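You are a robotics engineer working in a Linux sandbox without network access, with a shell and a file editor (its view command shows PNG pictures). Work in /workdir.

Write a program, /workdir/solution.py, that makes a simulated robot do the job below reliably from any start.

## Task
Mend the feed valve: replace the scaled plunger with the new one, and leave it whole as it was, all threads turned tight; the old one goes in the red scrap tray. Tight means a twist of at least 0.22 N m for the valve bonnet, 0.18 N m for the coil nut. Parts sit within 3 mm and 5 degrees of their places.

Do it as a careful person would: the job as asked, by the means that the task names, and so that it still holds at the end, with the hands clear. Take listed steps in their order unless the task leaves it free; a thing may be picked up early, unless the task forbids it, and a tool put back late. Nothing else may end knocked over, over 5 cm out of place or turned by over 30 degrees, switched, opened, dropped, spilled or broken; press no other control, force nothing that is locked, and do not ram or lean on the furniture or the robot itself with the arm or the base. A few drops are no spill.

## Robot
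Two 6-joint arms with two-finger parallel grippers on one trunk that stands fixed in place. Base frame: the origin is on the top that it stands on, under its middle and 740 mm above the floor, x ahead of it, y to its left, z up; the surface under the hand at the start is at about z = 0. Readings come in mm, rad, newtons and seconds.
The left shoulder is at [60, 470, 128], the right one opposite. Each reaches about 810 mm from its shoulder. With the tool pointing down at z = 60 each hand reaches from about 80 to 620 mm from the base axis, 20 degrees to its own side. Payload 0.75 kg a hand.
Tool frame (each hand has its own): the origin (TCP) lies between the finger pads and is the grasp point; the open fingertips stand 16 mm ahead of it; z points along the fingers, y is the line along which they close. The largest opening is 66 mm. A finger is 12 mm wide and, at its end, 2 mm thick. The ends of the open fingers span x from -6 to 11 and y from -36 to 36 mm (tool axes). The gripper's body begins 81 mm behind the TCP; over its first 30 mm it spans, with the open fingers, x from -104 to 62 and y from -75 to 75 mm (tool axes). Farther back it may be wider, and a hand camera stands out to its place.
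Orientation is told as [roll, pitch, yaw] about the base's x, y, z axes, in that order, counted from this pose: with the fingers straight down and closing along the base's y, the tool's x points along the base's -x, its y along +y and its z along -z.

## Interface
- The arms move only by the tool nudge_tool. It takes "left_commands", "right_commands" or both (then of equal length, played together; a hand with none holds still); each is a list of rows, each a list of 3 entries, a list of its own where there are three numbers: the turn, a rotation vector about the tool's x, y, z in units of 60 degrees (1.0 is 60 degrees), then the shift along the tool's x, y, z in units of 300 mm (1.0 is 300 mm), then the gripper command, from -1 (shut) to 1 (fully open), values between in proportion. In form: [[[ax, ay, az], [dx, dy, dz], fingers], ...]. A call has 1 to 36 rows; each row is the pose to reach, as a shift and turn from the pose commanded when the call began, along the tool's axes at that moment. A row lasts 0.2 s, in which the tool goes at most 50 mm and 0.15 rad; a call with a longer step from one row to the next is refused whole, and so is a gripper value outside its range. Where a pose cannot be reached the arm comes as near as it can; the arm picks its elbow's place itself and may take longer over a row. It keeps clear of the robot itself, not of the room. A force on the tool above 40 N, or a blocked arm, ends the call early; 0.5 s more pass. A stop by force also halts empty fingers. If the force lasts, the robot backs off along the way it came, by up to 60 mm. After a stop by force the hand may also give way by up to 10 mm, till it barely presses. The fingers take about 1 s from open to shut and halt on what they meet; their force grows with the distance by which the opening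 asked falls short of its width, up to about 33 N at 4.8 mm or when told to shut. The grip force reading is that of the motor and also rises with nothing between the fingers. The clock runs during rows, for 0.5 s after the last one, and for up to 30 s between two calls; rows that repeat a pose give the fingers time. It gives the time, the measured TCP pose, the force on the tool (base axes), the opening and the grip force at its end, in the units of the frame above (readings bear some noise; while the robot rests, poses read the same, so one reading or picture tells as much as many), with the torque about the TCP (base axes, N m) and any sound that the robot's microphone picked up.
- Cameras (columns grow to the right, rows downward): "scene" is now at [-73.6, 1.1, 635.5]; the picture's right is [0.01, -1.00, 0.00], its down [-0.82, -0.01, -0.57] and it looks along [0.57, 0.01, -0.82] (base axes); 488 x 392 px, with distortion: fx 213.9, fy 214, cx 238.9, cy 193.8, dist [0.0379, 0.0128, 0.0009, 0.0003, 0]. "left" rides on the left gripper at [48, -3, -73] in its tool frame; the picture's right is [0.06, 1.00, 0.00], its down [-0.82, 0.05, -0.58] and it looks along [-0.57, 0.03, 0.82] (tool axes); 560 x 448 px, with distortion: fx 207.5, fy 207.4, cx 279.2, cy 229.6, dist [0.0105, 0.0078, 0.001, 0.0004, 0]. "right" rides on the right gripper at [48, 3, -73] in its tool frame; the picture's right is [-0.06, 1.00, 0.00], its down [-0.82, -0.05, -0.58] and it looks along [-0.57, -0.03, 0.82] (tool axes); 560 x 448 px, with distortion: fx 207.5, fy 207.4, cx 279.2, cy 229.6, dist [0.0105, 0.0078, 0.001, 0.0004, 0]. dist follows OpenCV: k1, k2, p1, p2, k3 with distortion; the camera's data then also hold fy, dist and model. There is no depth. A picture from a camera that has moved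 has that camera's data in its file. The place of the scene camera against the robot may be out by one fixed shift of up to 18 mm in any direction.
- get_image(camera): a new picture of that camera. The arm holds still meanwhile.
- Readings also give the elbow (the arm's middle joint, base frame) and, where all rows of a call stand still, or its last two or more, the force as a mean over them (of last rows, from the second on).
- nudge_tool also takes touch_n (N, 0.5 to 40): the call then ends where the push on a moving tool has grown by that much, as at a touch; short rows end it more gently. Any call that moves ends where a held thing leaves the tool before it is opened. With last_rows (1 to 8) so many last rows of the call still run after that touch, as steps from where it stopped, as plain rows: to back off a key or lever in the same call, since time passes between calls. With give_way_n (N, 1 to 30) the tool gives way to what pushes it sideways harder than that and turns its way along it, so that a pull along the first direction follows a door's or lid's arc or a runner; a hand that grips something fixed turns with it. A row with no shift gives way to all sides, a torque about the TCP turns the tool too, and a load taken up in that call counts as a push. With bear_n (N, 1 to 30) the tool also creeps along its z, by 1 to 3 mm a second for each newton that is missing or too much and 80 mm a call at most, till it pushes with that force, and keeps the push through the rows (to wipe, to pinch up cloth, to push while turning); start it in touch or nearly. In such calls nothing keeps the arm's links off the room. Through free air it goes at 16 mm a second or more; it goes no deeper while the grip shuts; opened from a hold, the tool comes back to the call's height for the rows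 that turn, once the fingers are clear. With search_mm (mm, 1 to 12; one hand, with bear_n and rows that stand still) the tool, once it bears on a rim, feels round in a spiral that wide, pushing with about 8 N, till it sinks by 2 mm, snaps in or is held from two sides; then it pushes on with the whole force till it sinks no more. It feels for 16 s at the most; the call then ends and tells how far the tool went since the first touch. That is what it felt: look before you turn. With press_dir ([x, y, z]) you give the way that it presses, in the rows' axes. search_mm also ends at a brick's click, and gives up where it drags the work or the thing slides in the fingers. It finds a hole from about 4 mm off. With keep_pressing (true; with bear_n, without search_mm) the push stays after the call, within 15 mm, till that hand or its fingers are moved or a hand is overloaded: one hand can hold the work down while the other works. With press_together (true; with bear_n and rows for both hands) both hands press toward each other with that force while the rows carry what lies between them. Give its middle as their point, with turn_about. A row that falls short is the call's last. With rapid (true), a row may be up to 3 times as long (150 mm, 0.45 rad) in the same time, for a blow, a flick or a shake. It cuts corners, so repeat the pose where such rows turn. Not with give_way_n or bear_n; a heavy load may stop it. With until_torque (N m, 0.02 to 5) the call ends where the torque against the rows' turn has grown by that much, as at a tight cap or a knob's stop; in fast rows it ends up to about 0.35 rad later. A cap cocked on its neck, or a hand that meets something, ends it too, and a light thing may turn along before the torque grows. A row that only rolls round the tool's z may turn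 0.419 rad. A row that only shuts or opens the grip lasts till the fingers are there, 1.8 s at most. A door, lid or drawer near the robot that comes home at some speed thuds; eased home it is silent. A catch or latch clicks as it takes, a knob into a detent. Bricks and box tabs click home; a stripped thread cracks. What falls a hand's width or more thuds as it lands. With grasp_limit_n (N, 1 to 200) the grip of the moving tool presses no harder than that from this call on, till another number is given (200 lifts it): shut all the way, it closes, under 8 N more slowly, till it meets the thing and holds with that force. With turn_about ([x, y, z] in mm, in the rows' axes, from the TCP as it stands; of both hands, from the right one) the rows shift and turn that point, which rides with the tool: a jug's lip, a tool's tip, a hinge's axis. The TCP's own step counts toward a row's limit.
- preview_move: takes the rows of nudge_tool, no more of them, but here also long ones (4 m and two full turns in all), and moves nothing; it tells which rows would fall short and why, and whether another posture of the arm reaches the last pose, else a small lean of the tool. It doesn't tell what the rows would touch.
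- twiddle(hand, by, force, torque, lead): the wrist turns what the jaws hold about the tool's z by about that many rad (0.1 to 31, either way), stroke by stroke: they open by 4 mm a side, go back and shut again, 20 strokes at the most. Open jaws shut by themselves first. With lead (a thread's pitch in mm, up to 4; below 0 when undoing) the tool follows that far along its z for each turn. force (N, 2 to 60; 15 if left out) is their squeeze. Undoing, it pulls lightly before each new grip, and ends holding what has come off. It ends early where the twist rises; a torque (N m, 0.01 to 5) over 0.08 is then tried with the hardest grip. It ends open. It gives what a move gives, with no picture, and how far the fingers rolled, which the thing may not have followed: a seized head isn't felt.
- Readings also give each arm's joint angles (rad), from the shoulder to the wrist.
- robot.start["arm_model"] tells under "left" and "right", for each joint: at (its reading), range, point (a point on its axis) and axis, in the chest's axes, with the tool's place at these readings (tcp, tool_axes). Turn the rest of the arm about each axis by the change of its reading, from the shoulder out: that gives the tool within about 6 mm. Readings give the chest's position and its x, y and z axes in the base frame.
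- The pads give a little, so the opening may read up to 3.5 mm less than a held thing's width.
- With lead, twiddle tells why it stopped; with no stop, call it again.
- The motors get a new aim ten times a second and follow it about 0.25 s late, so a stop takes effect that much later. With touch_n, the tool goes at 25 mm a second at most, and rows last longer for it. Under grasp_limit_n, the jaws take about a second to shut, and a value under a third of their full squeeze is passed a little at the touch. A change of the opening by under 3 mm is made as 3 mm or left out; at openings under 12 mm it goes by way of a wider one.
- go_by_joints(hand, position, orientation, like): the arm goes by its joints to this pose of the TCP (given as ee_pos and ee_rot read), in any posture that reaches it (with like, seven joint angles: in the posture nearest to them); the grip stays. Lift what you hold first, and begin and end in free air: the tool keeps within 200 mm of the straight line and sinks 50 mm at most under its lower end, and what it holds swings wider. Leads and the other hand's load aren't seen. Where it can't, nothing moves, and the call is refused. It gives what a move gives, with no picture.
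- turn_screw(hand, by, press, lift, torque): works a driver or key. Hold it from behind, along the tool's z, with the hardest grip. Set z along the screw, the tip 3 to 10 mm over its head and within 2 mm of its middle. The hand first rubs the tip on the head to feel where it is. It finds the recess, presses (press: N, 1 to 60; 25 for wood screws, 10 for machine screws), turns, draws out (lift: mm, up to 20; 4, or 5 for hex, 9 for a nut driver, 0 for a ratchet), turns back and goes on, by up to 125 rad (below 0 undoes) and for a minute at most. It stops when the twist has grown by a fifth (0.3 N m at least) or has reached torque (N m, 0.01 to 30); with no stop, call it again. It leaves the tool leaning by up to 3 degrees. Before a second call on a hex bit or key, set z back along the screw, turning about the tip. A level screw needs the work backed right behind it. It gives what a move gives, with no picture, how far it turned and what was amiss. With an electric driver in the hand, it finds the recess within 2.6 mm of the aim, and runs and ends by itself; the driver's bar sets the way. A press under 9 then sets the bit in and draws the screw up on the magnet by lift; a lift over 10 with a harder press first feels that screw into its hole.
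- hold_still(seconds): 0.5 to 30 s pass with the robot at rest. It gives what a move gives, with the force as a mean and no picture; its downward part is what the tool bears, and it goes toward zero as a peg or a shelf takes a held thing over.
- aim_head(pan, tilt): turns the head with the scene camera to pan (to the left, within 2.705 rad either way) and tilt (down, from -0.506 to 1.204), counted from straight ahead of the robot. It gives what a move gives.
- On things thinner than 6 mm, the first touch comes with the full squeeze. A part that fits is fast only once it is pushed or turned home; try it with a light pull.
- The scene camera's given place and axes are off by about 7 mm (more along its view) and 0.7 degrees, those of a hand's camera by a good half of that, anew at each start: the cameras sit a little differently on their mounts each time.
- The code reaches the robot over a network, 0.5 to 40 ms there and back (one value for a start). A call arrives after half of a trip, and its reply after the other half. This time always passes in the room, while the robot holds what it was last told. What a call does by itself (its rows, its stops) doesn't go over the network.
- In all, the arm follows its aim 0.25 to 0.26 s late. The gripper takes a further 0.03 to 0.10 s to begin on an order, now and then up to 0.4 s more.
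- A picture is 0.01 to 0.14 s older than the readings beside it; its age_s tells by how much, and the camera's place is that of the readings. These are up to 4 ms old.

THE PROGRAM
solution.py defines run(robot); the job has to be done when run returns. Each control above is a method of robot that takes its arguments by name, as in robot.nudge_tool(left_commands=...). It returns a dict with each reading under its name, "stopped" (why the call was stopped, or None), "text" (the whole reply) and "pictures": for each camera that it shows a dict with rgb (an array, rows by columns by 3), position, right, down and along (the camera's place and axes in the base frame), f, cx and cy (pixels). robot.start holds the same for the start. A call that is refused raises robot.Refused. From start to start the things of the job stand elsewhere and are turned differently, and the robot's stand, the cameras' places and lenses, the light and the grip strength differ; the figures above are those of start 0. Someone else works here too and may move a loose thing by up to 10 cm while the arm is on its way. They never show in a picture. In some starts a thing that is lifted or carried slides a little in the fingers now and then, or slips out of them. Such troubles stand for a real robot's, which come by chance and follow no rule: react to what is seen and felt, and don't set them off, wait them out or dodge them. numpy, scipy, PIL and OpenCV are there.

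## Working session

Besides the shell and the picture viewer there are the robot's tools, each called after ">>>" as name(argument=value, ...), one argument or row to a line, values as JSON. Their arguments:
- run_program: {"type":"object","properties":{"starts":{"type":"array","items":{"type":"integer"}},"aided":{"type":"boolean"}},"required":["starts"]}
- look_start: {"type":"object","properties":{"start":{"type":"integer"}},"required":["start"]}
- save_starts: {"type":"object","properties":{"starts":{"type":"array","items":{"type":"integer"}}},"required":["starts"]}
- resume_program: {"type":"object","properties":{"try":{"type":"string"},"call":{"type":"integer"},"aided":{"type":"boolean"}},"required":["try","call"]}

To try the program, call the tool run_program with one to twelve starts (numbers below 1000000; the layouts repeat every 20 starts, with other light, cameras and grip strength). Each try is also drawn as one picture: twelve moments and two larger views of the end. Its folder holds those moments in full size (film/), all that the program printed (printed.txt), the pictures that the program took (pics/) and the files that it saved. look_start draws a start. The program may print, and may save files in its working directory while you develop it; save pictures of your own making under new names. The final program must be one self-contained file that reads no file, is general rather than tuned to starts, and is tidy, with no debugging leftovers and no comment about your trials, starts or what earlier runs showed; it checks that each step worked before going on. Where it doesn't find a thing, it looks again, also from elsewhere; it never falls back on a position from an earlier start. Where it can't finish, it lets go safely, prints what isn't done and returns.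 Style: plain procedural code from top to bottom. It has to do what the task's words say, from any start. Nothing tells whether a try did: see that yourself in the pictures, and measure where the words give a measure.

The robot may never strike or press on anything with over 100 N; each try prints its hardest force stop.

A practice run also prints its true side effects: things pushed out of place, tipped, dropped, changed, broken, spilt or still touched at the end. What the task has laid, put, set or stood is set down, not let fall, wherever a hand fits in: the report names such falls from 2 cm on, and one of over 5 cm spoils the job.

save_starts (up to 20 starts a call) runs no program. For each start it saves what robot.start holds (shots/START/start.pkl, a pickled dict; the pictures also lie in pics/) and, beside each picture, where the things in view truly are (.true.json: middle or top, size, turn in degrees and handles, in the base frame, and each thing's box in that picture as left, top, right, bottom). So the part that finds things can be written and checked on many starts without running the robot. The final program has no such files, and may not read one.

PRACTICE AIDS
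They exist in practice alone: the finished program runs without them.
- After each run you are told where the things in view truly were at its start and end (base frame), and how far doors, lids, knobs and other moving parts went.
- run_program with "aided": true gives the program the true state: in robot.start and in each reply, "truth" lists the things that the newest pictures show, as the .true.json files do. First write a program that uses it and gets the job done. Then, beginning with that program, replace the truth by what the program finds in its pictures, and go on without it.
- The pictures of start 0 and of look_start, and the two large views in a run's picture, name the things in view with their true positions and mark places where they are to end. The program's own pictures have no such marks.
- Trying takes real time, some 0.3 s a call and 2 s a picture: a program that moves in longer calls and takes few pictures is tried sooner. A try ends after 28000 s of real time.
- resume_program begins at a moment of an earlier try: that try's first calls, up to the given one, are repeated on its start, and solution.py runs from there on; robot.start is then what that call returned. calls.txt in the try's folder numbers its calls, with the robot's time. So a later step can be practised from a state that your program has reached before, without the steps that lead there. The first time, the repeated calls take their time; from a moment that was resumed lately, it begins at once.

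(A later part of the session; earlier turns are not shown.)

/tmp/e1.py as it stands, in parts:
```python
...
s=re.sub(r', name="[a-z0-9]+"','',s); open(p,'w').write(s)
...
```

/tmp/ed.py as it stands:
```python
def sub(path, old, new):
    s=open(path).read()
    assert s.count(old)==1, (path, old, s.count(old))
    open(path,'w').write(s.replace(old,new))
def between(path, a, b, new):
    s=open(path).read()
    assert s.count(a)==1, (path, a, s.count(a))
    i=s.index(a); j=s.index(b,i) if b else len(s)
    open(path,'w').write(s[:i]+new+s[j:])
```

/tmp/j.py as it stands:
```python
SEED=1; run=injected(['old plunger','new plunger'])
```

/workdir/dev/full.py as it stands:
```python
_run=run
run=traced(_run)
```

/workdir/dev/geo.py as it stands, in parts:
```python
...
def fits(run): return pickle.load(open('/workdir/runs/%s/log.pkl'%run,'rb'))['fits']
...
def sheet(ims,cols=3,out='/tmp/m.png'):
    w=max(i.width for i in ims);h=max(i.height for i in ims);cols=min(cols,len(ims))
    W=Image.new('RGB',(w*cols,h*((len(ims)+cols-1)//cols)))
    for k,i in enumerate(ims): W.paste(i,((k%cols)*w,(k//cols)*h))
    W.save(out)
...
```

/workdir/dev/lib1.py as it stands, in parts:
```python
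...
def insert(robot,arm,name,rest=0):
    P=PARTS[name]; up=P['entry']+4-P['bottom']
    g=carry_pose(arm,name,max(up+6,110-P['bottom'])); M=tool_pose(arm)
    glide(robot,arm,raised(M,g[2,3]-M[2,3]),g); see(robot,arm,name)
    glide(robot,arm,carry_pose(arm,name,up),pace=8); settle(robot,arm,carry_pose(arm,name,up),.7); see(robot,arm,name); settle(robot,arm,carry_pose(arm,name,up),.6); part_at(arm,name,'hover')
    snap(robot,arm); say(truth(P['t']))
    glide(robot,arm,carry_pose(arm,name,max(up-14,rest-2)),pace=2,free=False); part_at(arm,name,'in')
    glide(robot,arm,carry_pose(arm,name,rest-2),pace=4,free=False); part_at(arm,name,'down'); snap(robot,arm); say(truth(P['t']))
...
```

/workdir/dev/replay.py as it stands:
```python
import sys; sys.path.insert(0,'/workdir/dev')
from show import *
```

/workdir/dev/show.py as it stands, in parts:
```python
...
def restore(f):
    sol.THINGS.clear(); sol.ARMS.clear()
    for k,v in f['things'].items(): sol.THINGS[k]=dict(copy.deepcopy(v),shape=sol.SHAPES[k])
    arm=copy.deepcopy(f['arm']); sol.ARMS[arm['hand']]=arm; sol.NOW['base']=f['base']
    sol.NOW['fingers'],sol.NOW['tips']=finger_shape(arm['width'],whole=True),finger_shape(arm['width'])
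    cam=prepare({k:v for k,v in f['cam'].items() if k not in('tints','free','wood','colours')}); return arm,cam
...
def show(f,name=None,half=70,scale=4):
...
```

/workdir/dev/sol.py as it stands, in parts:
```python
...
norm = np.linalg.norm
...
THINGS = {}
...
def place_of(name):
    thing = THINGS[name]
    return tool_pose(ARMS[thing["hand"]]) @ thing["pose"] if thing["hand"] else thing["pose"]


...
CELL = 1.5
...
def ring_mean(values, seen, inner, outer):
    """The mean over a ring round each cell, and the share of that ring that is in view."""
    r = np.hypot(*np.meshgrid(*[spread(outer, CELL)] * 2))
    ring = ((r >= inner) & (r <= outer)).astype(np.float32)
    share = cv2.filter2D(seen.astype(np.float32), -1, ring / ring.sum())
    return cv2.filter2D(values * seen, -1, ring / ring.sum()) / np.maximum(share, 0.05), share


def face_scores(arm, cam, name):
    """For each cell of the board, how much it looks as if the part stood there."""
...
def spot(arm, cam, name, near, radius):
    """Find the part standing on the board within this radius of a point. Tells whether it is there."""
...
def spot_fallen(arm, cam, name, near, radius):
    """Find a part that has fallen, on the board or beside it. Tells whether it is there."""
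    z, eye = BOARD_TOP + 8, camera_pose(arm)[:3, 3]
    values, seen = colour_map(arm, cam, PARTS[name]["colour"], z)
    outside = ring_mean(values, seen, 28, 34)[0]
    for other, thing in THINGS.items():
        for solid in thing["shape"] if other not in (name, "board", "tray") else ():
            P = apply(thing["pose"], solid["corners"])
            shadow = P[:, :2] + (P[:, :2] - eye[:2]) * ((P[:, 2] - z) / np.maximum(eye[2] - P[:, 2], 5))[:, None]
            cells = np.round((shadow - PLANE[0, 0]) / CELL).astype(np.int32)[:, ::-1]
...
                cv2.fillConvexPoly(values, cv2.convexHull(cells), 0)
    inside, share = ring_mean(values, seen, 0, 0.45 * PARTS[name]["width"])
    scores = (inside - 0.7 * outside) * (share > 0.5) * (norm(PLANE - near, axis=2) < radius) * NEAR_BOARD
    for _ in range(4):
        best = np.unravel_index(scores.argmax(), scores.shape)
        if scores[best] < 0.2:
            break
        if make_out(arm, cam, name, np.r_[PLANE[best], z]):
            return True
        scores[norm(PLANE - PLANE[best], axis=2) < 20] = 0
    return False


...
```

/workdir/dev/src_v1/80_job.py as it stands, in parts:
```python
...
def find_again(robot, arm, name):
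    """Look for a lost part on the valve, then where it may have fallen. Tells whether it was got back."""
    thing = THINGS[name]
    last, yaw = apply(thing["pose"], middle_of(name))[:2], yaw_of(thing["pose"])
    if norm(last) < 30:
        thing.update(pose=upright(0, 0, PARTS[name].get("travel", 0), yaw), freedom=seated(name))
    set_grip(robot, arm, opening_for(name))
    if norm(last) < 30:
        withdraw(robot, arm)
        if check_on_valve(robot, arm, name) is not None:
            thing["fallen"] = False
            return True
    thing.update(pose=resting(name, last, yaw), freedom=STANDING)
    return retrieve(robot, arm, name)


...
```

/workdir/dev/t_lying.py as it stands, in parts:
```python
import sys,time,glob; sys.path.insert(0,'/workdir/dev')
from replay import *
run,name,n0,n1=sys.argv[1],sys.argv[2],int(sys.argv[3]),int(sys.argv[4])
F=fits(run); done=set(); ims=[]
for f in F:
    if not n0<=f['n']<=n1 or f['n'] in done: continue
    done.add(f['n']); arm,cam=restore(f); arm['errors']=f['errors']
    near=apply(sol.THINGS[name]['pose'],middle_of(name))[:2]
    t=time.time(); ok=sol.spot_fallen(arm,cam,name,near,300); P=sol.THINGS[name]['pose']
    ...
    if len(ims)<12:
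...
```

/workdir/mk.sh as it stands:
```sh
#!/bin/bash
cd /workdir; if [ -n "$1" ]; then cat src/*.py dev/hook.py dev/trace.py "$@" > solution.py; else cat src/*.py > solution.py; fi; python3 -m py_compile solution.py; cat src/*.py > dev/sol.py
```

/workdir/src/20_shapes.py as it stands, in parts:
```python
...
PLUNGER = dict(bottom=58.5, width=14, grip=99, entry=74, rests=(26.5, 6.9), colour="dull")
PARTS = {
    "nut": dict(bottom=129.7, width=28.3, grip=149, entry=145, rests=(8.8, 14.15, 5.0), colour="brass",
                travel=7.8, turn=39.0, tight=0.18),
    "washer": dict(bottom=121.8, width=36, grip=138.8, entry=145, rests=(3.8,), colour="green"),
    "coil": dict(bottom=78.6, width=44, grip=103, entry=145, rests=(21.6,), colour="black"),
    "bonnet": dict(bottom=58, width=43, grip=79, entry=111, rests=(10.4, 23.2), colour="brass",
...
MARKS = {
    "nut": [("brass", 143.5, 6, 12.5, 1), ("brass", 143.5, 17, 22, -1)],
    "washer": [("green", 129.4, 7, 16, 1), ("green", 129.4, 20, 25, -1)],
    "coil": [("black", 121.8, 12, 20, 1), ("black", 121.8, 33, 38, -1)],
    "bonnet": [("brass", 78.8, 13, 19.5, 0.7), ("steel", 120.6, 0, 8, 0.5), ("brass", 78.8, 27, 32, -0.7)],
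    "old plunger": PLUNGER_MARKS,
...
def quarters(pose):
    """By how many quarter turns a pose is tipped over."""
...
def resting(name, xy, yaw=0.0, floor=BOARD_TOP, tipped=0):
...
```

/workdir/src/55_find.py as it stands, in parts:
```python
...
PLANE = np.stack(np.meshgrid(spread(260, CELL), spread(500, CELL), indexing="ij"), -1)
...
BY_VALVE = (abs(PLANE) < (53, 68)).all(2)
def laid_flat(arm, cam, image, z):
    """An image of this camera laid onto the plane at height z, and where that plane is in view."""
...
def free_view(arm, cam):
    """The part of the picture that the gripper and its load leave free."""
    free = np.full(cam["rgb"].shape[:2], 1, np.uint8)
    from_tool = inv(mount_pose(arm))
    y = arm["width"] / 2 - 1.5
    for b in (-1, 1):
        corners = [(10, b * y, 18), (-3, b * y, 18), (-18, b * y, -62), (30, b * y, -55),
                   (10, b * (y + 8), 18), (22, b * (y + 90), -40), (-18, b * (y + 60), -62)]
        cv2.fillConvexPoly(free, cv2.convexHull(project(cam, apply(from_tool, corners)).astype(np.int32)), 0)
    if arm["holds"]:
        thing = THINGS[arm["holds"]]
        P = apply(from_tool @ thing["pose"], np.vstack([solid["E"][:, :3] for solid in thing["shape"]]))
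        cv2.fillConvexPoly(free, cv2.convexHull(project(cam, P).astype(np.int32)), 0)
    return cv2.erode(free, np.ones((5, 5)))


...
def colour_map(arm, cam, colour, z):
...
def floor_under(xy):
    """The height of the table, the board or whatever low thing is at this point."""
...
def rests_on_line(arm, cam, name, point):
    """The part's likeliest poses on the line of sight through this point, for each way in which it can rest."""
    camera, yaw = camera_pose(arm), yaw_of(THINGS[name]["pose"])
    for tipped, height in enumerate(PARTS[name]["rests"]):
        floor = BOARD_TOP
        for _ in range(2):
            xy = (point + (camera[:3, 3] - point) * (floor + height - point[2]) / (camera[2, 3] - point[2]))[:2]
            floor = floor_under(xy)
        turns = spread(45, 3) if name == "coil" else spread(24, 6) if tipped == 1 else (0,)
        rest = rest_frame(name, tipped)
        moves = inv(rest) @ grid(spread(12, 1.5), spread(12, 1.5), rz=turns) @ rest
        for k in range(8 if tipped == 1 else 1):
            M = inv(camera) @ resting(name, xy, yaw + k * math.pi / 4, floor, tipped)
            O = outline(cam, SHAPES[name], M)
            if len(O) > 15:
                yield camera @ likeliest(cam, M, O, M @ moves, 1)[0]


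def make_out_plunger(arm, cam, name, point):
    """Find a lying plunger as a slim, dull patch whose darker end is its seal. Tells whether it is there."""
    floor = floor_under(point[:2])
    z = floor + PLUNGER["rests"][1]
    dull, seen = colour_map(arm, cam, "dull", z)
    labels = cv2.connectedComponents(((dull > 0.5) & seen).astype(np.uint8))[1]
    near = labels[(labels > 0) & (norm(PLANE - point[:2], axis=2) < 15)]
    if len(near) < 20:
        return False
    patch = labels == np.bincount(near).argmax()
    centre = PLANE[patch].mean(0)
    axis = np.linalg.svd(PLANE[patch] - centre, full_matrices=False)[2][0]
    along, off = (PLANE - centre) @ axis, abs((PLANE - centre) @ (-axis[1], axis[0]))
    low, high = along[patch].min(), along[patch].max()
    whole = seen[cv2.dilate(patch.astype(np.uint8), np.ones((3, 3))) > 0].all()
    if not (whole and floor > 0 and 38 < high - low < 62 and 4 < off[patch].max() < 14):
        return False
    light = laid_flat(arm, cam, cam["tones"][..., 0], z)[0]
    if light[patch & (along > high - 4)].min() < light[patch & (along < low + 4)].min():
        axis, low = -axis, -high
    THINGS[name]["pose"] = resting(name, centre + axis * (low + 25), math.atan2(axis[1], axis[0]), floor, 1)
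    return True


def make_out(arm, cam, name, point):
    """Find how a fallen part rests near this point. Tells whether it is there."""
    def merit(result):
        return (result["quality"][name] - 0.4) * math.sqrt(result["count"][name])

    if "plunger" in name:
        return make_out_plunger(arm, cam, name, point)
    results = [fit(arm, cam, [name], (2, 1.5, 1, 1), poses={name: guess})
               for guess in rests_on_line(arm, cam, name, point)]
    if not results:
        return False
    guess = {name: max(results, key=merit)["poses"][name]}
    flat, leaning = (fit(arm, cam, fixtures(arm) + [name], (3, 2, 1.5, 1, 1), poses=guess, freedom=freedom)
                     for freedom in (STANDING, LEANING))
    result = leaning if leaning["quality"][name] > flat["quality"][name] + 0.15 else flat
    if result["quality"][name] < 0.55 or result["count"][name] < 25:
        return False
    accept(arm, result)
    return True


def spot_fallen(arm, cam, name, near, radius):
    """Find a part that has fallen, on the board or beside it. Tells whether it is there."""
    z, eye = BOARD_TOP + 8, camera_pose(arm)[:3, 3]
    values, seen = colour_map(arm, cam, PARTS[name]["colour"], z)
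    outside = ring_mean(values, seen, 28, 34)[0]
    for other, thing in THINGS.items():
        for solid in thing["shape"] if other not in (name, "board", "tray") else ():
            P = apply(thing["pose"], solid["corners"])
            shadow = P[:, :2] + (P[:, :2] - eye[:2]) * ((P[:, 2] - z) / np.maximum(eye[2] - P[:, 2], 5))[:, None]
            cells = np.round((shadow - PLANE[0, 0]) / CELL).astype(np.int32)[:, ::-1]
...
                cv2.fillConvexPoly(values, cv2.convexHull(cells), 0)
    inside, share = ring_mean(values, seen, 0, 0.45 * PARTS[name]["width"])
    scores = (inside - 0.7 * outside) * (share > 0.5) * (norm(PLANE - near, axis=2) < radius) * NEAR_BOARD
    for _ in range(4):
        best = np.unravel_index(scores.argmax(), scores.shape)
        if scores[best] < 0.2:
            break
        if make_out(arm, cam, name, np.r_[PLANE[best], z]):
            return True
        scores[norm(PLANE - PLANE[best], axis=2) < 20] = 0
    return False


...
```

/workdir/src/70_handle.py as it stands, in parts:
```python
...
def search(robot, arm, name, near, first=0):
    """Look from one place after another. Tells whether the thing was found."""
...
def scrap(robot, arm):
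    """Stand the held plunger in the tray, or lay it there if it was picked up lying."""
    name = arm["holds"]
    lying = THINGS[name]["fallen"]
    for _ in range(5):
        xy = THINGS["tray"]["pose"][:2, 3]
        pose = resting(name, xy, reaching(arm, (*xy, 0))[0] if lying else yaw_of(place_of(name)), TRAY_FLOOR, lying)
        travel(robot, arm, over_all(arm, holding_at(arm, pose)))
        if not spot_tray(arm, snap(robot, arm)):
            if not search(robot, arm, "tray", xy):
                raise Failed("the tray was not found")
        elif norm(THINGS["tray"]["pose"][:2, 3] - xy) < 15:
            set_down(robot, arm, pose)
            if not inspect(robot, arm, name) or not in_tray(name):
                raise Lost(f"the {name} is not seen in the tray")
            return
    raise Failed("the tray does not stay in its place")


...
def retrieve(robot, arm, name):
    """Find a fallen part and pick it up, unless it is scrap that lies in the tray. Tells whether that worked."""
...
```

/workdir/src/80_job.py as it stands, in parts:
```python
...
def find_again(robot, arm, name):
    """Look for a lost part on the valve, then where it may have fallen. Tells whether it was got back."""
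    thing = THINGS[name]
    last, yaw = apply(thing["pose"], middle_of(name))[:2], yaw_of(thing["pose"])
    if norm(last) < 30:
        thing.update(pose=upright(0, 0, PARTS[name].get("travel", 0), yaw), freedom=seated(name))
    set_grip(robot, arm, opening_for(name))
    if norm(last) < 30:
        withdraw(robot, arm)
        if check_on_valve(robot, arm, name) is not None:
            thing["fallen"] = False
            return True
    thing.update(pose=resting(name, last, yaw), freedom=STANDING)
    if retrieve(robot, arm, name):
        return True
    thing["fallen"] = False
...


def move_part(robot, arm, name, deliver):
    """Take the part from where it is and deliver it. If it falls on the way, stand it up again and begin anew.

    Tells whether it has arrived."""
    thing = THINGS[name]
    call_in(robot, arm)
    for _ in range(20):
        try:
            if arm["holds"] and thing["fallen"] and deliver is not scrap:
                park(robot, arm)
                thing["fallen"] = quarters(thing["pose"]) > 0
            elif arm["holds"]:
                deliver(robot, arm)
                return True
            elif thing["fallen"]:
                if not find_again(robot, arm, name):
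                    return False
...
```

View /tmp/m.png

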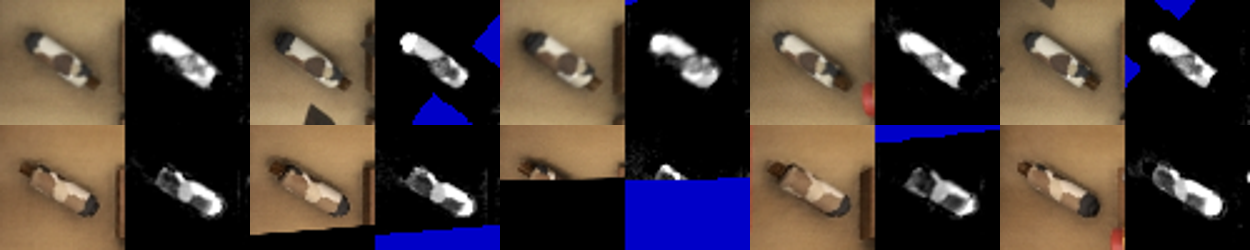

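```bash
cd /workdir && cat > /tmp/e10.py <<'EOF'
import sys,re; sys.path.insert(0,'/tmp')
from ed import *
p='src/55_find.py'
between(p,'def make_out_plunger(','def make_out(','''def make_out_plunger(arm, cam, name, point):
    """Find a lying plunger as a slim, dull patch. Tells whether it is there.

    The new one's darker end is its seal; the old one may be taken either way round."""
    floor = floor_under(point[:2])
    z = floor + PLUNGER["rests"][1]
    dull, seen = colour_map(arm, cam, "dull", z)
    dull = cv2.morphologyEx(cv2.GaussianBlur(dull * seen, (0, 0), 0.7), cv2.MORPH_CLOSE, np.ones((4, 4)))
    labels = cv2.connectedComponents((dull > 0.3).astype(np.uint8))[1]
    near = labels[(labels > 0) & (norm(PLANE - point[:2], axis=2) < 15)]
    if len(near) < 20:
        return False
    patch = labels == np.bincount(near).argmax()
    centre = PLANE[patch].mean(0)
    axis = np.linalg.svd(PLANE[patch] - centre, full_matrices=False)[2][0]
    along, off = (PLANE[patch] - centre) @ axis, abs((PLANE[patch] - centre) @ (-axis[1], axis[0]))
    whole = seen[cv2.dilate(patch.astype(np.uint8), np.ones((3, 3))) > 0].all()
    if not (whole and floor > 0 and 35 < np.ptp(along) < 65 and 4 < off.max() < 14):
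        return False
    light = laid_flat(arm, cam, cam["tones"][..., 0], z)[0][patch]
    if name == "new plunger":
        reverse = light[along > along.max() - 6].min() < light[along < along.min() + 6].min()
    else:
        reverse = axis[0] * THINGS[name]["pose"][1, 1] < axis[1] * THINGS[name]["pose"][0, 1]
    middle = centre + axis * (along.min() + along.max()) / 2
    THINGS[name]["pose"] = resting(name, middle, math.atan2(axis[1], axis[0]) + math.pi * reverse, floor, 1)
    return True


''')
sub(p,"np.ones((4, 4)))","np.ones((5, 5)))")
sub('src/80_job.py','and deliver is not scrap:','and name != "old plunger":')
EOF
python3 /tmp/e10.py && ./mk.sh dev/inject.py /tmp/j.py && for a in "045_start3 old 224 254" "045_start6 old 211 225" "044_start3 old 205 218" "043_start1 new 40 60" "043_start7 new 37 60" "043_start6 new 37 58" "045_start3 new 265 272"; do set -- $a; echo "$a"; python3 dev/t_lying.py $1 "$2 plunger" $3 $4 | awk '{ if ($2=="False") printf "%s:no | ", $1; else {$2=$3=$4=$NF=""; printf "%s | ", $0} } END {print ""}' | tr -s ' '; done
```

```text
045_start3 old 224 254
224 [ 29.2 102.6 18.8] [-0.61 -0.79 0. ] | 227 [ 28.4 101.7 18.8] [-0.6 -0.8 0. ] | 229 [ 28.4 101.8 18.8] [-0.58 -0.82 0. ] | 232 [ 28.3 101.8 18.8] [-0.6 -0.8 0. ] | 234:no | 236 [ 28.8 101.6 18.8] [-0.61 -0.8 0. ] | 238 [ 29.7 103.7 18.8] [-0.61 -0.79 0. ] | 241 [ 29.2 103.2 18.8] [0.61 0.79 0. ] | 245 [ 28.6 101.9 18.8] [-0.6 -0.8 0. ] | 247 [ 29.3 103.2 18.8] [-0.62 -0.78 0. ] | 250 [ 29.2 103.2 18.8] [0.6 0.8 0. ] | 254 [ 28.2 101.7 18.8] [-0.6 -0.8 0. ] | 
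045_start6 old 211 225
212 [36.2 95.6 18.9] [-0.56 -0.83 0. ] | 214 [35.7 94.7 18.9] [-0.54 -0.84 0. ] | 216:no | 218 [34.9 94.4 18.9] [-0.41 -0.91 0. ] | 220 [36.4 97.7 18.9] [-0.51 -0.86 0. ] | 223 [36.8 96.5 18.9] [0.58 0.82 0. ] | 
044_start3 old 205 218
207 [ 20.3 106.3 18.8] [-0.5 -0.87 0. ] | 209 [ 19.8 105.6 18.8] [-0.48 -0.88 0. ] | 211:no | 213 [ 19.8 105.3 18.8] [-0.49 -0.87 0. ] | 215 [ 20.9 107.3 18.8] [-0.48 -0.88 0. ] | 217 [ 21.7 107.6 18.8] [-0.52 -0.85 0. ] | 
043_start1 new 40 60
42 [ -32.3 -105.8 18.8] [ 1. -0.06 0. ] | 44 [ -33.8 -105.9 18.8] [ 1. -0.07 0. ] | 46 [ -33. -104.7 18.8] [ 1. -0.07 0. ] | 48:no | 50:no | 52 [ -30.7 -105.5 18.8] [ 1. -0.05 0. ] | 54:no | 
043_start7 new 37 60
39 [ -30.7 -114.7 18.9] [1. 0.01 0. ] | 41 [ -30.7 -114.7 18.9] [1. 0.01 0. ] | 43 [ -30.8 -113.7 18.8] [1. 0.02 0. ] | 45:no | 47:no | 49 [ -28.5 -114.6 18.8] [1. 0.02 0. ] | 51:no | 
043_start6 new 37 58
48:no | 50:no | 52 [ 1.4 213.8 22.8] [0.07 1. 0. ] | 54:no | 56 [ 1.6 214.5 22.8] [0.06 1. 0. ] | 58 [ 0.7 213. 22.8] [0.04 1. 0. ] | 
045_start3 new 265 272
267 [ -88.1 -114.4 18.8] [-0.95 -0.3 0. ] | 271 [ -88.3 -114.4 18.8] [-0.96 -0.3 0. ] | 
```

```bash
cd /workdir && cat > /tmp/e11.py <<'EOF'
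import sys,re; sys.path.insert(0,'/tmp')
from ed import *
p='src/55_find.py'
sub(p,'''    dull = cv2.morphologyEx(cv2.GaussianBlur(dull * seen, (0, 0), 0.7), cv2.MORPH_CLOSE, np.ones((5, 5)))
    labels = cv2.connectedComponents((dull > 0.3).astype(np.uint8))[1]
''','''    marked = ((dull > (0.5 if name == "new plunger" else 0.3)) & seen).astype(np.uint8)
    if name == "old plunger":
        marked = cv2.morphologyEx(marked, cv2.MORPH_CLOSE, np.ones((3, 3)))
    labels = cv2.connectedComponents(marked)[1]
''')
sub(p,'''    if not (whole and floor > 0 and 35 < np.ptp(along) < 65 and 4 < off.max() < 14):
''','''    slim = 35 < np.ptp(along) < 65 and off.max() < 14 and dull[patch].sum() * CELL ** 2 > 280
    if not (whole and slim and floor > 0):
''')
EOF
python3 /tmp/e11.py && ./mk.sh dev/inject.py /tmp/j.py && sed -i 's/^    if not (whole and slim and floor > 0):/    if whole and 35 < np.ptp(along) < 65 and off.max() < 14: print("<%.0f %.2f>"%(dull[patch].sum()*CELL**2,dull[patch].mean()),end="")\n&/' dev/sol.py && for a in "045_start3 old 224 240" "045_start6 old 211 225" "044_start3 old 205 218" "043_start1 new 40 60" "043_start7 new 37 60" "043_start6 new 37 58" "043_start6 old 37 58"; do set -- $a; echo "$a"; python3 dev/t_lying.py $1 "$2 plunger" $3 $4 | sed 's/ False.*/ no/; s/True -> 1//; s/ 18\.[89]\]/]/; s/ *[-0]*0\. *\] .*/]/' | tr -s ' ' | tr '\n' '|'; echo; done
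```

```text
045_start3 old 224 240
<447 0.74>224 [ 29. 102.2 ] [-0.6 -0.8]|<374 0.67>227 [ 28.4 101.7 ] [-0.61 -0.79]|<486 0.73>229 [ 28.3 101.9 ] [-0.56 -0.83]|<375 0.66>232 [ 28.4 101.7 ] [-0.6 -0.8]|234 no|<438 0.70>236 [ 28.8 101.6 ] [-0.61 -0.8]|<450 0.76>238 [ 29.3 103.2 ] [-0.61 -0.79]|
045_start6 old 211 225
<265 0.73>212 no|<296 0.70>214 [36.4 96.7] [-0.51 -0.86]|216 no|<246 0.61>218 no|<374 0.70>220 [36.4 98. ] [-0.52 -0.85]|<322 0.77>223 [36.9 96.4] [0.57 0.82]|
044_start3 old 205 218
<396 0.72>207 [ 20.5 106.6 ] [-0.51 -0.86]|<381 0.73>209 [ 20.3 106.4 ] [-0.49 -0.87]|211 no|<435 0.71>213 [ 19.8 105.5 ] [-0.49 -0.87]|<436 0.79>215 [ 21.3 107.9 ] [-0.48 -0.88]|<429 0.68>217 [ 21.8 107.6 ] [-0.53 -0.85]|
043_start1 new 40 60
<455 0.91>42 [ -32.3 -105.8 ] [ 1. -0.05]|<502 0.91>44 [ -33. -105.9 ] [ 1. -0.07]|<499 0.92>46 [ -33. -104.9 ] [ 1. -0.06]|48 no|50 no|<595 0.91>52 [ -30. -105.6 ] [ 1. -0.05]|54 no|
043_start7 new 37 60
<465 0.90>39 [ -30. -114.8 ] [1. 0.01]|<491 0.92>41 [ -30. -114.7 ] [1. 0.01]|<494 0.91>43 [ -31.5 -113.4 ] [1. 0.02]|45 no|47 no|<588 0.91>49 [ -28.5 -114.6 ] [1. 0.03]|51 no|
043_start6 new 37 58
48 no|<634 0.92>50 [-61.1 43.2 ] [0.85 0.52]|<446 0.84>52 [ 1.5 213. 22.8] [0.07 1.]|<639 0.92>54 [-61.3 42.6 ] [0.86 0.51]|<423 0.83>56 [ 1.8 214.5 22.8] [0.06 1.]|<632 0.92>58 [-61.4 42.7 ] [0.86 0.51]|
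043_start6 old 37 58
48 no|<667 0.87>50 [-62. 42.6 ] [0.86 0.52]|<454 0.83>52 [ 1.5 213.7 22.8] [0.07 1.]|54 no|<444 0.79>56 [ 1.6 214.5 22.8] [0.06 1.]|<392 0.84>58 [ 0.8 212.2 22.8] [0.03 1.]|
```

```bash
cd /workdir && cat > /tmp/e12.py <<'EOF'
import sys,re; sys.path.insert(0,'/tmp')
from ed import *
p='src/55_find.py'
sub(p,'''not in (name, "board", "tray") else''','''not in (name, "board") else''')
sub(p,'''if P[:, 2].max() > z or "plunger" in name:''','''if P[:, 2].max() > z or other == "body" and "plunger" in name:''')
sub(p,"CELL ** 2 > 280","CELL ** 2 > 220")
EOF
python3 /tmp/e12.py && ./mk.sh dev/inject.py /tmp/j.py && for a in "045_start3 old 224 240" "045_start6 old 211 225" "044_start3 old 205 218" "043_start6 new 37 66" "043_start6 old 37 66"; do set -- $a; echo "$a"; python3 dev/t_lying.py $1 "$2 plunger" $3 $4 | sed 's/ False.*/ no/; s/True -> 1//; s/ 18\.[89]\]/]/; s/ *[-0]*0\. *\] .*/]/' | tr -s ' ' | tr '\n' '|'; echo; done; echo "SEED=2; run=injected(['bonnet','old plunger','new plunger'])" > /tmp/j.py; ./mk.sh dev/inject.py /tmp/j.py
```

```text
045_start3 old 224 240
224 [ 29. 102.2 ] [-0.6 -0.8]|227 [ 28.4 101.7 ] [-0.61 -0.79]|229 [ 28.3 101.9 ] [-0.56 -0.83]|232 [ 28.4 101.7 ] [-0.6 -0.8]|234 no|236 [ 28.8 101.6 ] [-0.61 -0.8]|238 [ 29.3 103.2 ] [-0.61 -0.79]|
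045_start6 old 211 225
212 [35.1 93.7] [-0.59 -0.8]|214 [36.4 96.7] [-0.51 -0.86]|216 no|218 [35.2 94.7] [-0.38 -0.93]|220 [36.4 98. ] [-0.52 -0.85]|223 [36.9 96.4] [0.57 0.82]|
044_start3 old 205 218
207 [ 20.5 106.6 ] [-0.51 -0.86]|209 [ 20.3 106.4 ] [-0.49 -0.87]|211 no|213 [ 19.8 105.5 ] [-0.49 -0.87]|215 [ 21.3 107.9 ] [-0.48 -0.88]|217 [ 21.8 107.6 ] [-0.53 -0.85]|
043_start6 new 37 66
48 no|50 [-61.1 43.2 ] [0.85 0.52]|52 no|54 [-61.3 42.6 ] [0.86 0.51]|56 no|58 [-61.4 42.7 ] [0.86 0.51]|60 no|62 [-61.3 42.7 ] [0.86 0.52]|64 no|66 [-61.3 42.6 ] [0.86 0.51]|
043_start6 old 37 66
48 no|50 [-62. 42.6 ] [0.86 0.52]|52 no|54 no|56 no|58 no|60 no|62 no|64 no|66 no|
```

>>> run_program(
  starts=[3,6,4],
)

```text
start 3: the program ran to its end; ended at 847 s after 553 calls; force stops 0; side effects: none; picture: runs/046_start3/film.png
truly, at the start (base frame, mm): new plunger middle [299.0, -128.0, 38.0], turned -34.0 degrees; valve coil middle [360.0, -20.0, 101.0], turned -90.0 degrees; coil washer middle [355.0, -20.0, 126.0], turned -90.0 degrees; valve bonnet middle [355.0, -20.0, 102.0], turned -90.0 degrees; coil nut middle [355.0, -20.0, 137.0], turned -90.0 degrees; red scrap tray top [405.0, 190.0, 16.0], turned -180.0 degrees; feed valve body middle [355.0, -20.0, 43.0], turned -90.0 degrees; valve kit board middle [355.0, -20.0, 14.0], turned -90.0 degrees; red scrap tray middle [405.0, 190.0, 26.0], turned -90.0 degrees; valve leaflet middle [637.0, 195.0, 133.0], turned -90.0 degrees; red plug middle [224.0, 438.0, 7.0], turned -90.0 degrees
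truly, at the end (base frame, mm): valve coil middle [360.0, -20.0, 101.0], turned -91.0 degrees; coil washer middle [355.0, -21.0, 126.0], turned -96.0 degrees; valve bonnet middle [355.0, -20.0, 102.0], turned 10.0 degrees; coil nut middle [355.0, -20.0, 137.0], turned 87.0 degrees; scaled plunger middle [403.0, 193.0, 23.0], turned -128.0 degrees; red scrap tray top [405.0, 192.0, 16.0], turned 180.0 degrees; red plug middle [224.0, 438.0, 7.0], turned -90.0 degrees; red plug middle [224.0, 462.0, 7.0], turned -90.0 degrees; red scrap tray middle [405.0, 192.0, 26.0], turned -90.0 degrees; yellow plug middle [224.0, 485.0, 7.0], turned -90.0 degrees; yellow plug middle [224.0, 509.0, 7.0], turned -90.0 degrees; red lead middle [381.0, 451.0, 3.0]; blue work t-shirt middle [358.0, -558.0, 48.0], its own corners (two of the hem, then the upper outer ends) [[349.0, -465.0, 9.0], [377.0, -568.0, 6.0], [228.0, -477.0, 16.0], [417.0, -489.0, 5.0]], the middle of its top edge [326.0, -667.0, 9.0], 12% lying open; green plug middle [224.0, 532.0, 7.0], turned -90.0 degrees; yellow lead middle [381.0, 498.0, 3.0]; white laundry tote middle [335.0, -566.0, 38.0], turned -180.0 degrees
[187] DROP bonnet [-118. -284.   82.]
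  [188] heard: thud
the bonnet has slipped out; looking for it
[236] DROP old plunger [ 41. 165. 159.]
the old plunger has slipped out; looking for it
[274] DROP new plunger [ -54. -104.  152.]
the new plunger has slipped out; looking for it
bonnet: twist 0.53 N m, 0.0 mm above its place
nut: twist 0.39 N m, 0.0 mm above its place
The valve is mended.

start 6: the program ran to its end; ended at 807 s after 522 calls; force stops 0; side effects: scaled plunger was dropped, not set down; picture: runs/046_start6/film.png
truly, at the start (base frame, mm): new plunger middle [275.0, 2.0, 38.0], turned 3.0 degrees; valve coil middle [360.0, -20.0, 101.0], turned -90.0 degrees; coil washer middle [355.0, -20.0, 126.0], turned -90.0 degrees; valve bonnet middle [355.0, -20.0, 102.0], turned -90.0 degrees; coil nut middle [355.0, -20.0, 137.0], turned -90.0 degrees; red scrap tray top [405.0, 190.0, 16.0], turned -180.0 degrees; feed valve body middle [355.0, -20.0, 43.0], turned -90.0 degrees; red scrap tray middle [405.0, 190.0, 26.0], turned -90.0 degrees; valve kit board middle [355.0, -20.0, 14.0], turned -90.0 degrees; valve leaflet middle [646.0, 189.0, 133.0], turned -90.0 degrees; red plug middle [224.0, 438.0, 7.0], turned -90.0 degrees; red lead middle [381.0, 451.0, 3.0]; red plug middle [224.0, 462.0, 7.0], turned -90.0 degrees
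truly, at the end (base frame, mm): valve coil middle [359.0, -20.0, 101.0], turned -91.0 degrees; coil washer middle [355.0, -19.0, 126.0], turned -94.0 degrees; valve bonnet middle [355.0, -20.0, 102.0], turned 15.0 degrees; coil nut middle [355.0, -20.0, 137.0], turned 68.0 degrees; scaled plunger middle [426.0, 141.0, 23.0], turned -94.0 degrees; red scrap tray top [406.0, 190.0, 16.0], turned -179.0 degrees; red plug middle [224.0, 438.0, 7.0], turned -90.0 degrees; red plug middle [224.0, 462.0, 7.0], turned -90.0 degrees; yellow plug middle [224.0, 485.0, 7.0], turned -90.0 degrees; yellow plug middle [224.0, 509.0, 7.0], turned -90.0 degrees; red scrap tray middle [406.0, 190.0, 26.0], turned -89.0 degrees; red lead middle [381.0, 451.0, 3.0]; green plug middle [224.0, 532.0, 7.0], turned -90.0 degrees; yellow lead middle [381.0, 498.0, 3.0]; green plug middle [224.0, 556.0, 7.0], turned -90.0 degrees; blue work t-shirt middle [358.0, -558.0, 48.0], its own corners (two of the hem, then the upper outer ends) [[349.0, -465.0, 9.0], [377.0, -568.0, 6.0], [228.0, -477.0, 16.0], [417.0, -489.0, 5.0]], the middle of its top edge [326.0, -667.0, 9.0], 12% lying open
[212] DROP old plunger [ 47. 190. 158.]
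  [213] heard: thud
the old plunger has slipped out; looking for it
[224] DROP new plunger [-78.  26. 148.]
  [225] heard: thud
the new plunger has slipped out; looking for it
[275] DROP bonnet [  21. -221.   74.]
the bonnet has slipped out; looking for it
bonnet: twist 0.65 N m, 0.0 mm above its place
nut: twist 0.39 N m, 0.0 mm above its place
The valve is mended.

start 4: the program ran to its end; ended at 867 s after 582 calls; force stops 0; side effects: scaled plunger was dropped, not set down; picture: runs/046_start4/film.png
truly, at the start (base frame, mm): new plunger middle [265.0, -200.0, 38.0], turned -66.0 degrees; valve coil middle [360.0, 30.0, 101.0], turned -90.0 degrees; coil washer middle [355.0, 30.0, 126.0], turned -90.0 degrees; valve bonnet middle [355.0, 30.0, 102.0], turned -90.0 degrees; coil nut middle [355.0, 30.0, 137.0], turned -90.0 degrees; red scrap tray top [405.0, 240.0, 16.0], turned -180.0 degrees; feed valve body middle [355.0, 30.0, 43.0], turned -90.0 degrees; red scrap tray middle [405.0, 240.0, 26.0], turned -90.0 degrees; valve kit board middle [355.0, 30.0, 14.0], turned -90.0 degrees; valve leaflet middle [647.0, 264.0, 133.0], turned -90.0 degrees; red plug middle [224.0, 488.0, 7.0], turned -90.0 degrees; red lead middle [381.0, 500.0, 3.0]; red plug middle [224.0, 512.0, 7.0], turned -90.0 degrees
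truly, at the end (base frame, mm): valve coil middle [359.0, 30.0, 101.0], turned -90.0 degrees; coil washer middle [354.0, 30.0, 126.0], turned -95.0 degrees; valve bonnet middle [355.0, 30.0, 102.0], turned 19.0 degrees; coil nut middle [355.0, 30.0, 137.0], turned 24.0 degrees; scaled plunger middle [377.0, 123.0, 38.0], turned -98.0 degrees; red scrap tray top [405.0, 240.0, 16.0], turned 180.0 degrees; red plug middle [224.0, 488.0, 7.0], turned -90.0 degrees; red scrap tray middle [405.0, 240.0, 26.0], turned -90.0 degrees; red plug middle [224.0, 512.0, 7.0], turned -90.0 degrees; blue work t-shirt middle [358.0, -508.0, 48.0], its own corners (two of the hem, then the upper outer ends) [[349.0, -415.0, 9.0], [377.0, -519.0, 6.0], [228.0, -428.0, 16.0], [417.0, -439.0, 5.0]], the middle of its top edge [325.0, -617.0, 9.0], 12% lying open; yellow plug middle [224.0, 535.0, 7.0], turned -90.0 degrees; white laundry tote middle [335.0, -516.0, 38.0], turned -180.0 degrees; yellow plug middle [224.0, 559.0, 7.0], turned -90.0 degrees; red lead middle [381.0, 500.0, 3.0]; green plug middle [224.0, 582.0, 7.0], turned -90.0 degrees; yellow lead middle [381.0, 548.0, 3.0]
[198] DROP bonnet [ 17. 331. 146.]
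  [199] heard: thud
the bonnet has slipped out; looking for it
[246] DROP old plunger [ 29. 114. 159.]
  [247] heard: thud
the old plunger has slipped out; looking for it
[277] DROP new plunger [ -87. -227.  154.]
  [278] heard: thud
the new plunger has slipped out; looking for it
bonnet: twist 0.66 N m, 0.0 mm above its place
nut: twist 0.39 N m, 0.0 mm above its place
Not done: put the old plunger in the scrap tray
```

```bash
cd /workdir; cat > /tmp/t3.py <<'EOF'
import sys; sys.path.insert(0,'/workdir/dev')
from replay import *
name='old plunger'; ims=[]; F=fits('046_start4'); done=set()
for f in F:
    if not 249<=f['n']<=268 or f['n'] in done: continue
    done.add(f['n']); arm,cam=restore(f); arm['errors']=f['errors']; out=[]
    for marks in (sol.PLUNGER_MARKS,[("dull",98,0,6,1),("dull",102,12,17,-1),("brass",70,0,25,-2)]):
        arm,cam=restore(f); arm['errors']=f['errors']
        sol.MARKS[name]=marks; s=sol.face_scores(arm,cam,name); d=norm(PLANE-(22,93),axis=2)
        _a=sol.accept; q=[]; sol.accept=lambda a,r:(q.append(r['quality'][name]),_a(a,r))
        ok=sol.spot(arm,cam,name,(29,114),300); sol.accept=_a
        out.append('true %.2f else %.2f %s %s %s'%(s[d<6].max(),s[d>25].max(),ok,np.round(q,2),sol.THINGS[name]['pose'][:2,3].round(0)))
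    print(f['n'],' | '.join(out)); ims.append(show(dict(f,quality={name:0},poses={**f['poses'],name:resting(name,(22,93))}),name,50,2.4)[0])
sheet(ims,5)
EOF
python3 /tmp/t3.py
```

```text
250 true 0.10 else 0.77 False [] [ 34. 139.] | true 0.33 else 0.72 False [] [ 34. 139.]
252 true 0.13 else 0.66 False [] [ 34. 139.] | true 0.44 else 0.65 False [] [ 34. 139.]
254 true 0.15 else 0.66 False [] [ 34. 139.] | true 0.44 else 0.60 False [] [ 34. 139.]
256 true 0.05 else 0.66 False [] [ 34. 139.] | true 0.32 else 0.68 True [0.27] [18. 74.]
258 true 0.01 else 0.34 False [] [ 34. 139.] | true 0.29 else 0.26 False [] [ 34. 139.]
260 true -0.00 else 0.70 False [] [ 34. 139.] | true 0.00 else 0.61 False [] [ 34. 139.]
262 true -0.00 else 0.56 False [] [ 34. 139.] | true 0.00 else 0.47 False [] [ 34. 139.]
264 true -0.00 else 0.56 True [0.31] [-88. 276.] | true -0.00 else 0.59 True [0.34] [-87. 276.]
266 true -0.00 else 0.87 False [] [ 34. 139.] | true -0.00 else 0.96 True [0.26] [-51.  15.]
268 true 0.00 else 0.58 False [] [ 34. 139.] | true 0.00 else 0.53 False [] [ 34. 139.]
```

View /tmp/m.png

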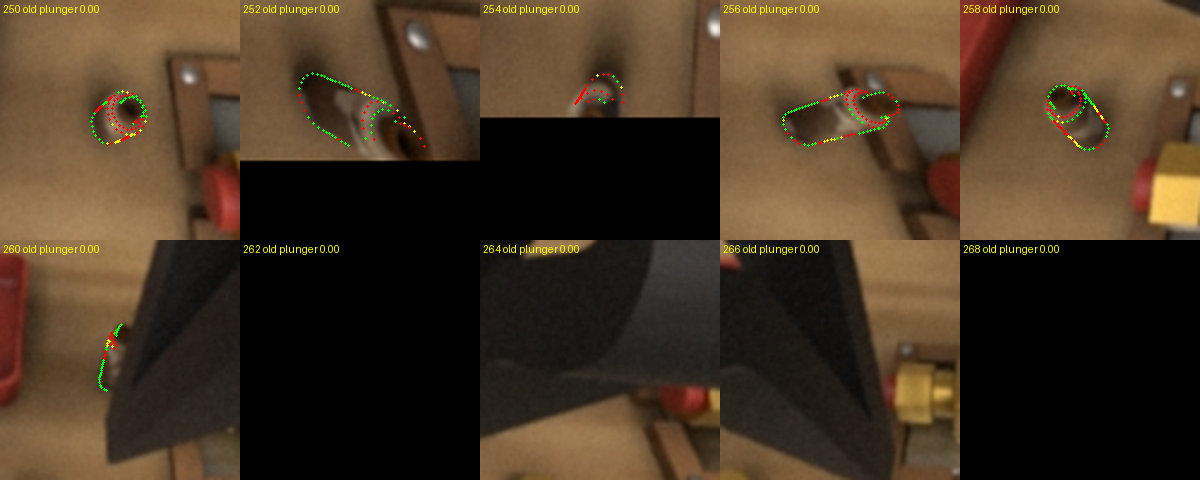

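```bash
cd /workdir && cat > /tmp/e13.py <<'EOF'
import sys,re; sys.path.insert(0,'/tmp')
from ed import *
p='src/55_find.py'
sub(p,'''    if "plunger" in name:
        return make_out_plunger(arm, cam, name, point)
''','''    if "plunger" in name and make_out_plunger(arm, cam, name, point):
        return True
''')
sub(p,'''    for tipped, height in enumerate(PARTS[name]["rests"]):
''','''    for tipped, height in enumerate(PARTS[name]["rests"][:1 if "plunger" in name else None]):
''')
sub(p,'''    if result["quality"][name] < 0.55 or result["count"][name] < 25:''','''    if result["quality"][name] < (0.45 if "plunger" in name else 0.55) or result["count"][name] < 25:''')
sub('src/80_job.py','''    if retrieve(robot, arm, name):
        return True
    thing["fallen"] = False
    return name == "new plunger" and search(robot, arm, name, last)
''','''    return retrieve(robot, arm, name)
''')
sub('src/70_handle.py','''    lying = THINGS[name]["fallen"]
''','''    lying = quarters(place_of(name))
''')
s=open('dev/t_lying.py').read()
s=s.replace("F=fits(run);","_a=sol.accept; sol.accept=lambda a,r:(print('q%.2f/%d '%(r['quality'][name],r['count'][name]),end=''),_a(a,r))\nF=fits(run);")
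open('dev/t_lying.py','w').write(s)
EOF
python3 /tmp/e13.py && ./mk.sh dev/inject.py /tmp/j.py && for a in "046_start4 old 249 268" "045_start3 old 224 240" "045_start6 old 211 225" "044_start3 old 205 225" "043_start6 new 27 66" "043_start1 new 40 60" "043_start7 new 37 60"; do set -- $a; echo "$a"; python3 dev/t_lying.py $1 "$2 plunger" $3 $4 | sed 's/ False.*/ no/; s/True -> //; s/ 18\.[89]\].*/]/' | tr -s ' ' | tr '\n' '|'; echo; done
```

```text
046_start4 old 249 268
250 no|252 no|254 no|256 no|258 no|q0.50/34 260 0 [-174.6 3.3 26.1] [0.14 0.02 0.99] 0.4s|262 no|264 no|266 no|268 no|
045_start3 old 224 240
224 1 [ 29. 102.2 ]|227 1 [ 28.4 101.7 ]|229 1 [ 28.3 101.9 ]|232 1 [ 28.4 101.7 ]|234 no|236 1 [ 28.8 101.6 ]|238 1 [ 29.3 103.2 ]|
045_start6 old 211 225
212 1 [35.1 93.7]|214 1 [36.4 96.7]|216 no|218 1 [35.2 94.7]|220 1 [36.4 98. ]|223 1 [36.9 96.4]|
044_start3 old 205 225
207 1 [ 20.5 106.6 ]|209 1 [ 20.3 106.4 ]|211 no|213 1 [ 19.8 105.5 ]|215 1 [ 21.3 107.9 ]|q0.45/38 217 0 [-174.8 -45.4 26.2] [0.12 0.01 0.99] 0.3s|219 no|221 no|223 no|225 no|
043_start6 new 27 66
27 no|q0.46/105 30 0 [-80.1 22.1 38.4] [-0. -0. 1.] 0.4s|q0.51/104 32 0 [-80.1 22.3 38.4] [ 0. -0. 1.] 0.4s|48 no|50 1 [-61.1 43.2 ]|52 no|54 1 [-61.3 42.6 ]|56 no|58 1 [-61.4 42.7 ]|60 no|62 1 [-61.3 42.7 ]|64 no|66 1 [-61.3 42.6 ]|
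043_start1 new 40 60
42 1 [ -32.3 -105.8 ]|44 1 [ -33. -105.9 ]|46 1 [ -33. -104.9 ]|q0.55/29 48 0 [-174.1 -149.1 25.8] [0.18 0.02 0.98] 0.5s|50 no|52 1 [ -30. -105.6 ]|54 no|
043_start7 new 37 60
39 1 [ -30. -114.8 ]|41 1 [ -30. -114.7 ]|43 1 [ -31.5 -113.4 ]|q0.70/33 45 0 [-171.3 -87.7 37.7] [0.2 0.01 0.98] 1.2s|47 no|49 1 [ -28.5 -114.6 ]|51 no|
```

```bash
cd /workdir && cat > /tmp/e14.py <<'EOF'
import sys,re; sys.path.insert(0,'/tmp')
from ed import *
p='src/55_find.py'
sub(p,'''    outside = ring_mean(values, seen, 28, 34)[0]
''','''    if "plunger" in name:
        values *= (abs(PLANE) < (160, 410)).all(2)
    outside = ring_mean(values, seen, 28, 34)[0]
''')
EOF
python3 /tmp/e14.py && ./mk.sh dev/inject.py /tmp/j.py && sed -i 's/^        if scores\[best\] < 0.2:/        print("(%.2f %s)"%(scores[best],PLANE[best].round()),end="")\n&/; s/^    if result\["quality"\]\[name\] < (0.45/    print("q%.2f"%result["quality"][name],end="")\n&/' dev/sol.py && for a in "046_start4 old 249 268" "043_start6 new 27 27" "043_start7 new 45 47"; do set -- $a; echo "$a"; python3 dev/t_lying.py $1 "$2 plunger" $3 $4 | sed 's/ False.*/ no/; s/True -> //; s/ 18\.[89]\].*/]/' | tr -s ' '; done
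```

```text
046_start4 old 249 268
(0.41 [42. 57.])q0.29(0.35 [ 44. -58.])q0.23(0.35 [26. 92.])q0.40(0.30 [-42. 57.])q0.18250 no
(0.49 [20. 84.])q0.70q0.70/72 252 0 [22.3 92.9 38.5] [ 0. -0. 1.] 0.3s
(0.52 [21. 94.])q0.72q0.72/33 254 0 [21.2 94.7 38.5] [0. 0. 1.] 0.3s
(0.45 [-32. 296.])q0.44(0.40 [30. 75.])q0.54q0.54/106 256 0 [22.3 93.4 38.4] [0. 0. 1.] 0.5s
(0.43 [22. 93.])q0.46q0.46/104 258 0 [21.8 93.5 38.4] [-0. -0. 1.] 0.4s
(0.40 [-40. 57.])q0.25(0.29 [-44. -60.])q0.24(0.12 [158. 194.])260 no
(0.36 [44. 57.])q0.49q0.49/54 262 0 [49.2 58. 38.5] [ 0.05 -0.01 1. ] 0.3s
(0.48 [-39. 57.])q0.24(0.14 [158. 226.])264 no
(0.57 [44. 62.])q0.28(0.18 [158. 4.])266 no
(0.05 [ -4. 279.])268 no
043_start6 new 27 27
(0.11 [ 0. -408.])27 no
043_start7 new 45 47
(0.93 [ -36. -116.])q0.19(0.38 [-44. -58.])q0.24(0.35 [-42. 57.])q0.23(0.35 [ -56. -111.])q0.2345 no
(0.92 [ -46. -114.])q0.24(0.90 [ -26. -114.])q0.23(0.35 [-42. -57.])q0.21(0.14 [ 158. -314.])47 no
```

```bash
cd /workdir && cat > /tmp/e15.py <<'EOF'
import sys,re; sys.path.insert(0,'/tmp')
from ed import *
p='src/55_find.py'
sub(p,"values *= (abs(PLANE) < (160, 410)).all(2)","values *= (abs(PLANE) < (160, 410)).all(2) & ~BY_VALVE")
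sub(p,''' or other == "body" and "plunger" in name:''',':')
EOF
python3 /tmp/e15.py && ./mk.sh dev/full.py && for a in "046_start4 old 249 268" "045_start3 old 224 240" "045_start6 old 211 225" "044_start3 old 205 225" "043_start6 new 27 66" "043_start1 new 40 60" "043_start7 new 37 60"; do set -- $a; echo "$a"; python3 dev/t_lying.py $1 "$2 plunger" $3 $4 | sed 's/ False.*/ no/; s/True -> //; s/ \(18\|38\)\.[0-9]\].*/]/' | tr -s ' ' | tr '\n' '|'; echo; done; awk 'length>120 {print FILENAME": "FNR": "length}' src/*.py; echo "SEED=2; run=injected(['bonnet','old plunger','new plunger'])" > /tmp/j.py; ./mk.sh dev/inject.py /tmp/j.py
```

```text
046_start4 old 249 268
250 no|q0.70/72 252 0 [22.3 92.9]|q0.72/33 254 0 [21.2 94.7]|q0.54/106 256 0 [22.3 93.4]|q0.46/104 258 0 [21.8 93.5]|260 no|262 no|264 no|266 no|268 no|
045_start3 old 224 240
224 1 [ 29. 102.2 ]|227 1 [ 28.4 101.7 ]|229 1 [ 28.3 101.9 ]|232 1 [ 28.4 101.7 ]|234 no|236 1 [ 28.8 101.6 ]|238 1 [ 29.3 103.2 ]|
045_start6 old 211 225
212 1 [35.1 93.7]|214 1 [36.4 96.7]|q0.56/67 216 0 [ 47.6 110.8 ]|218 1 [35.2 94.7]|220 1 [36.4 98. ]|223 1 [36.9 96.4]|
044_start3 old 205 225
207 1 [ 20.5 106.6 ]|209 1 [ 20.3 106.4 ]|211 no|213 1 [ 19.8 105.5 ]|215 1 [ 21.3 107.9 ]|217 1 [ 21.8 107.6 ]|219 no|221 no|223 no|225 no|
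043_start6 new 27 66
27 no|q0.46/105 30 0 [-80.1 22.1 ]|q0.51/104 32 0 [-80.1 22.3 ]|48 no|50 1 [-61.1 43.2 ]|52 no|54 1 [-61.3 42.6 ]|56 no|58 1 [-61.4 42.7 ]|60 no|62 1 [-61.3 42.7 ]|64 no|66 1 [-61.3 42.6 ]|
043_start1 new 40 60
42 1 [ -32.3 -105.8 ]|44 1 [ -33. -105.9 ]|46 1 [ -33. -104.9 ]|48 no|50 no|52 1 [ -30. -105.6 ]|54 no|
043_start7 new 37 60
39 1 [ -30. -114.8 ]|41 1 [ -30. -114.7 ]|43 1 [ -31.5 -113.4 ]|45 no|47 no|49 1 [ -28.5 -114.6 ]|51 no|
```

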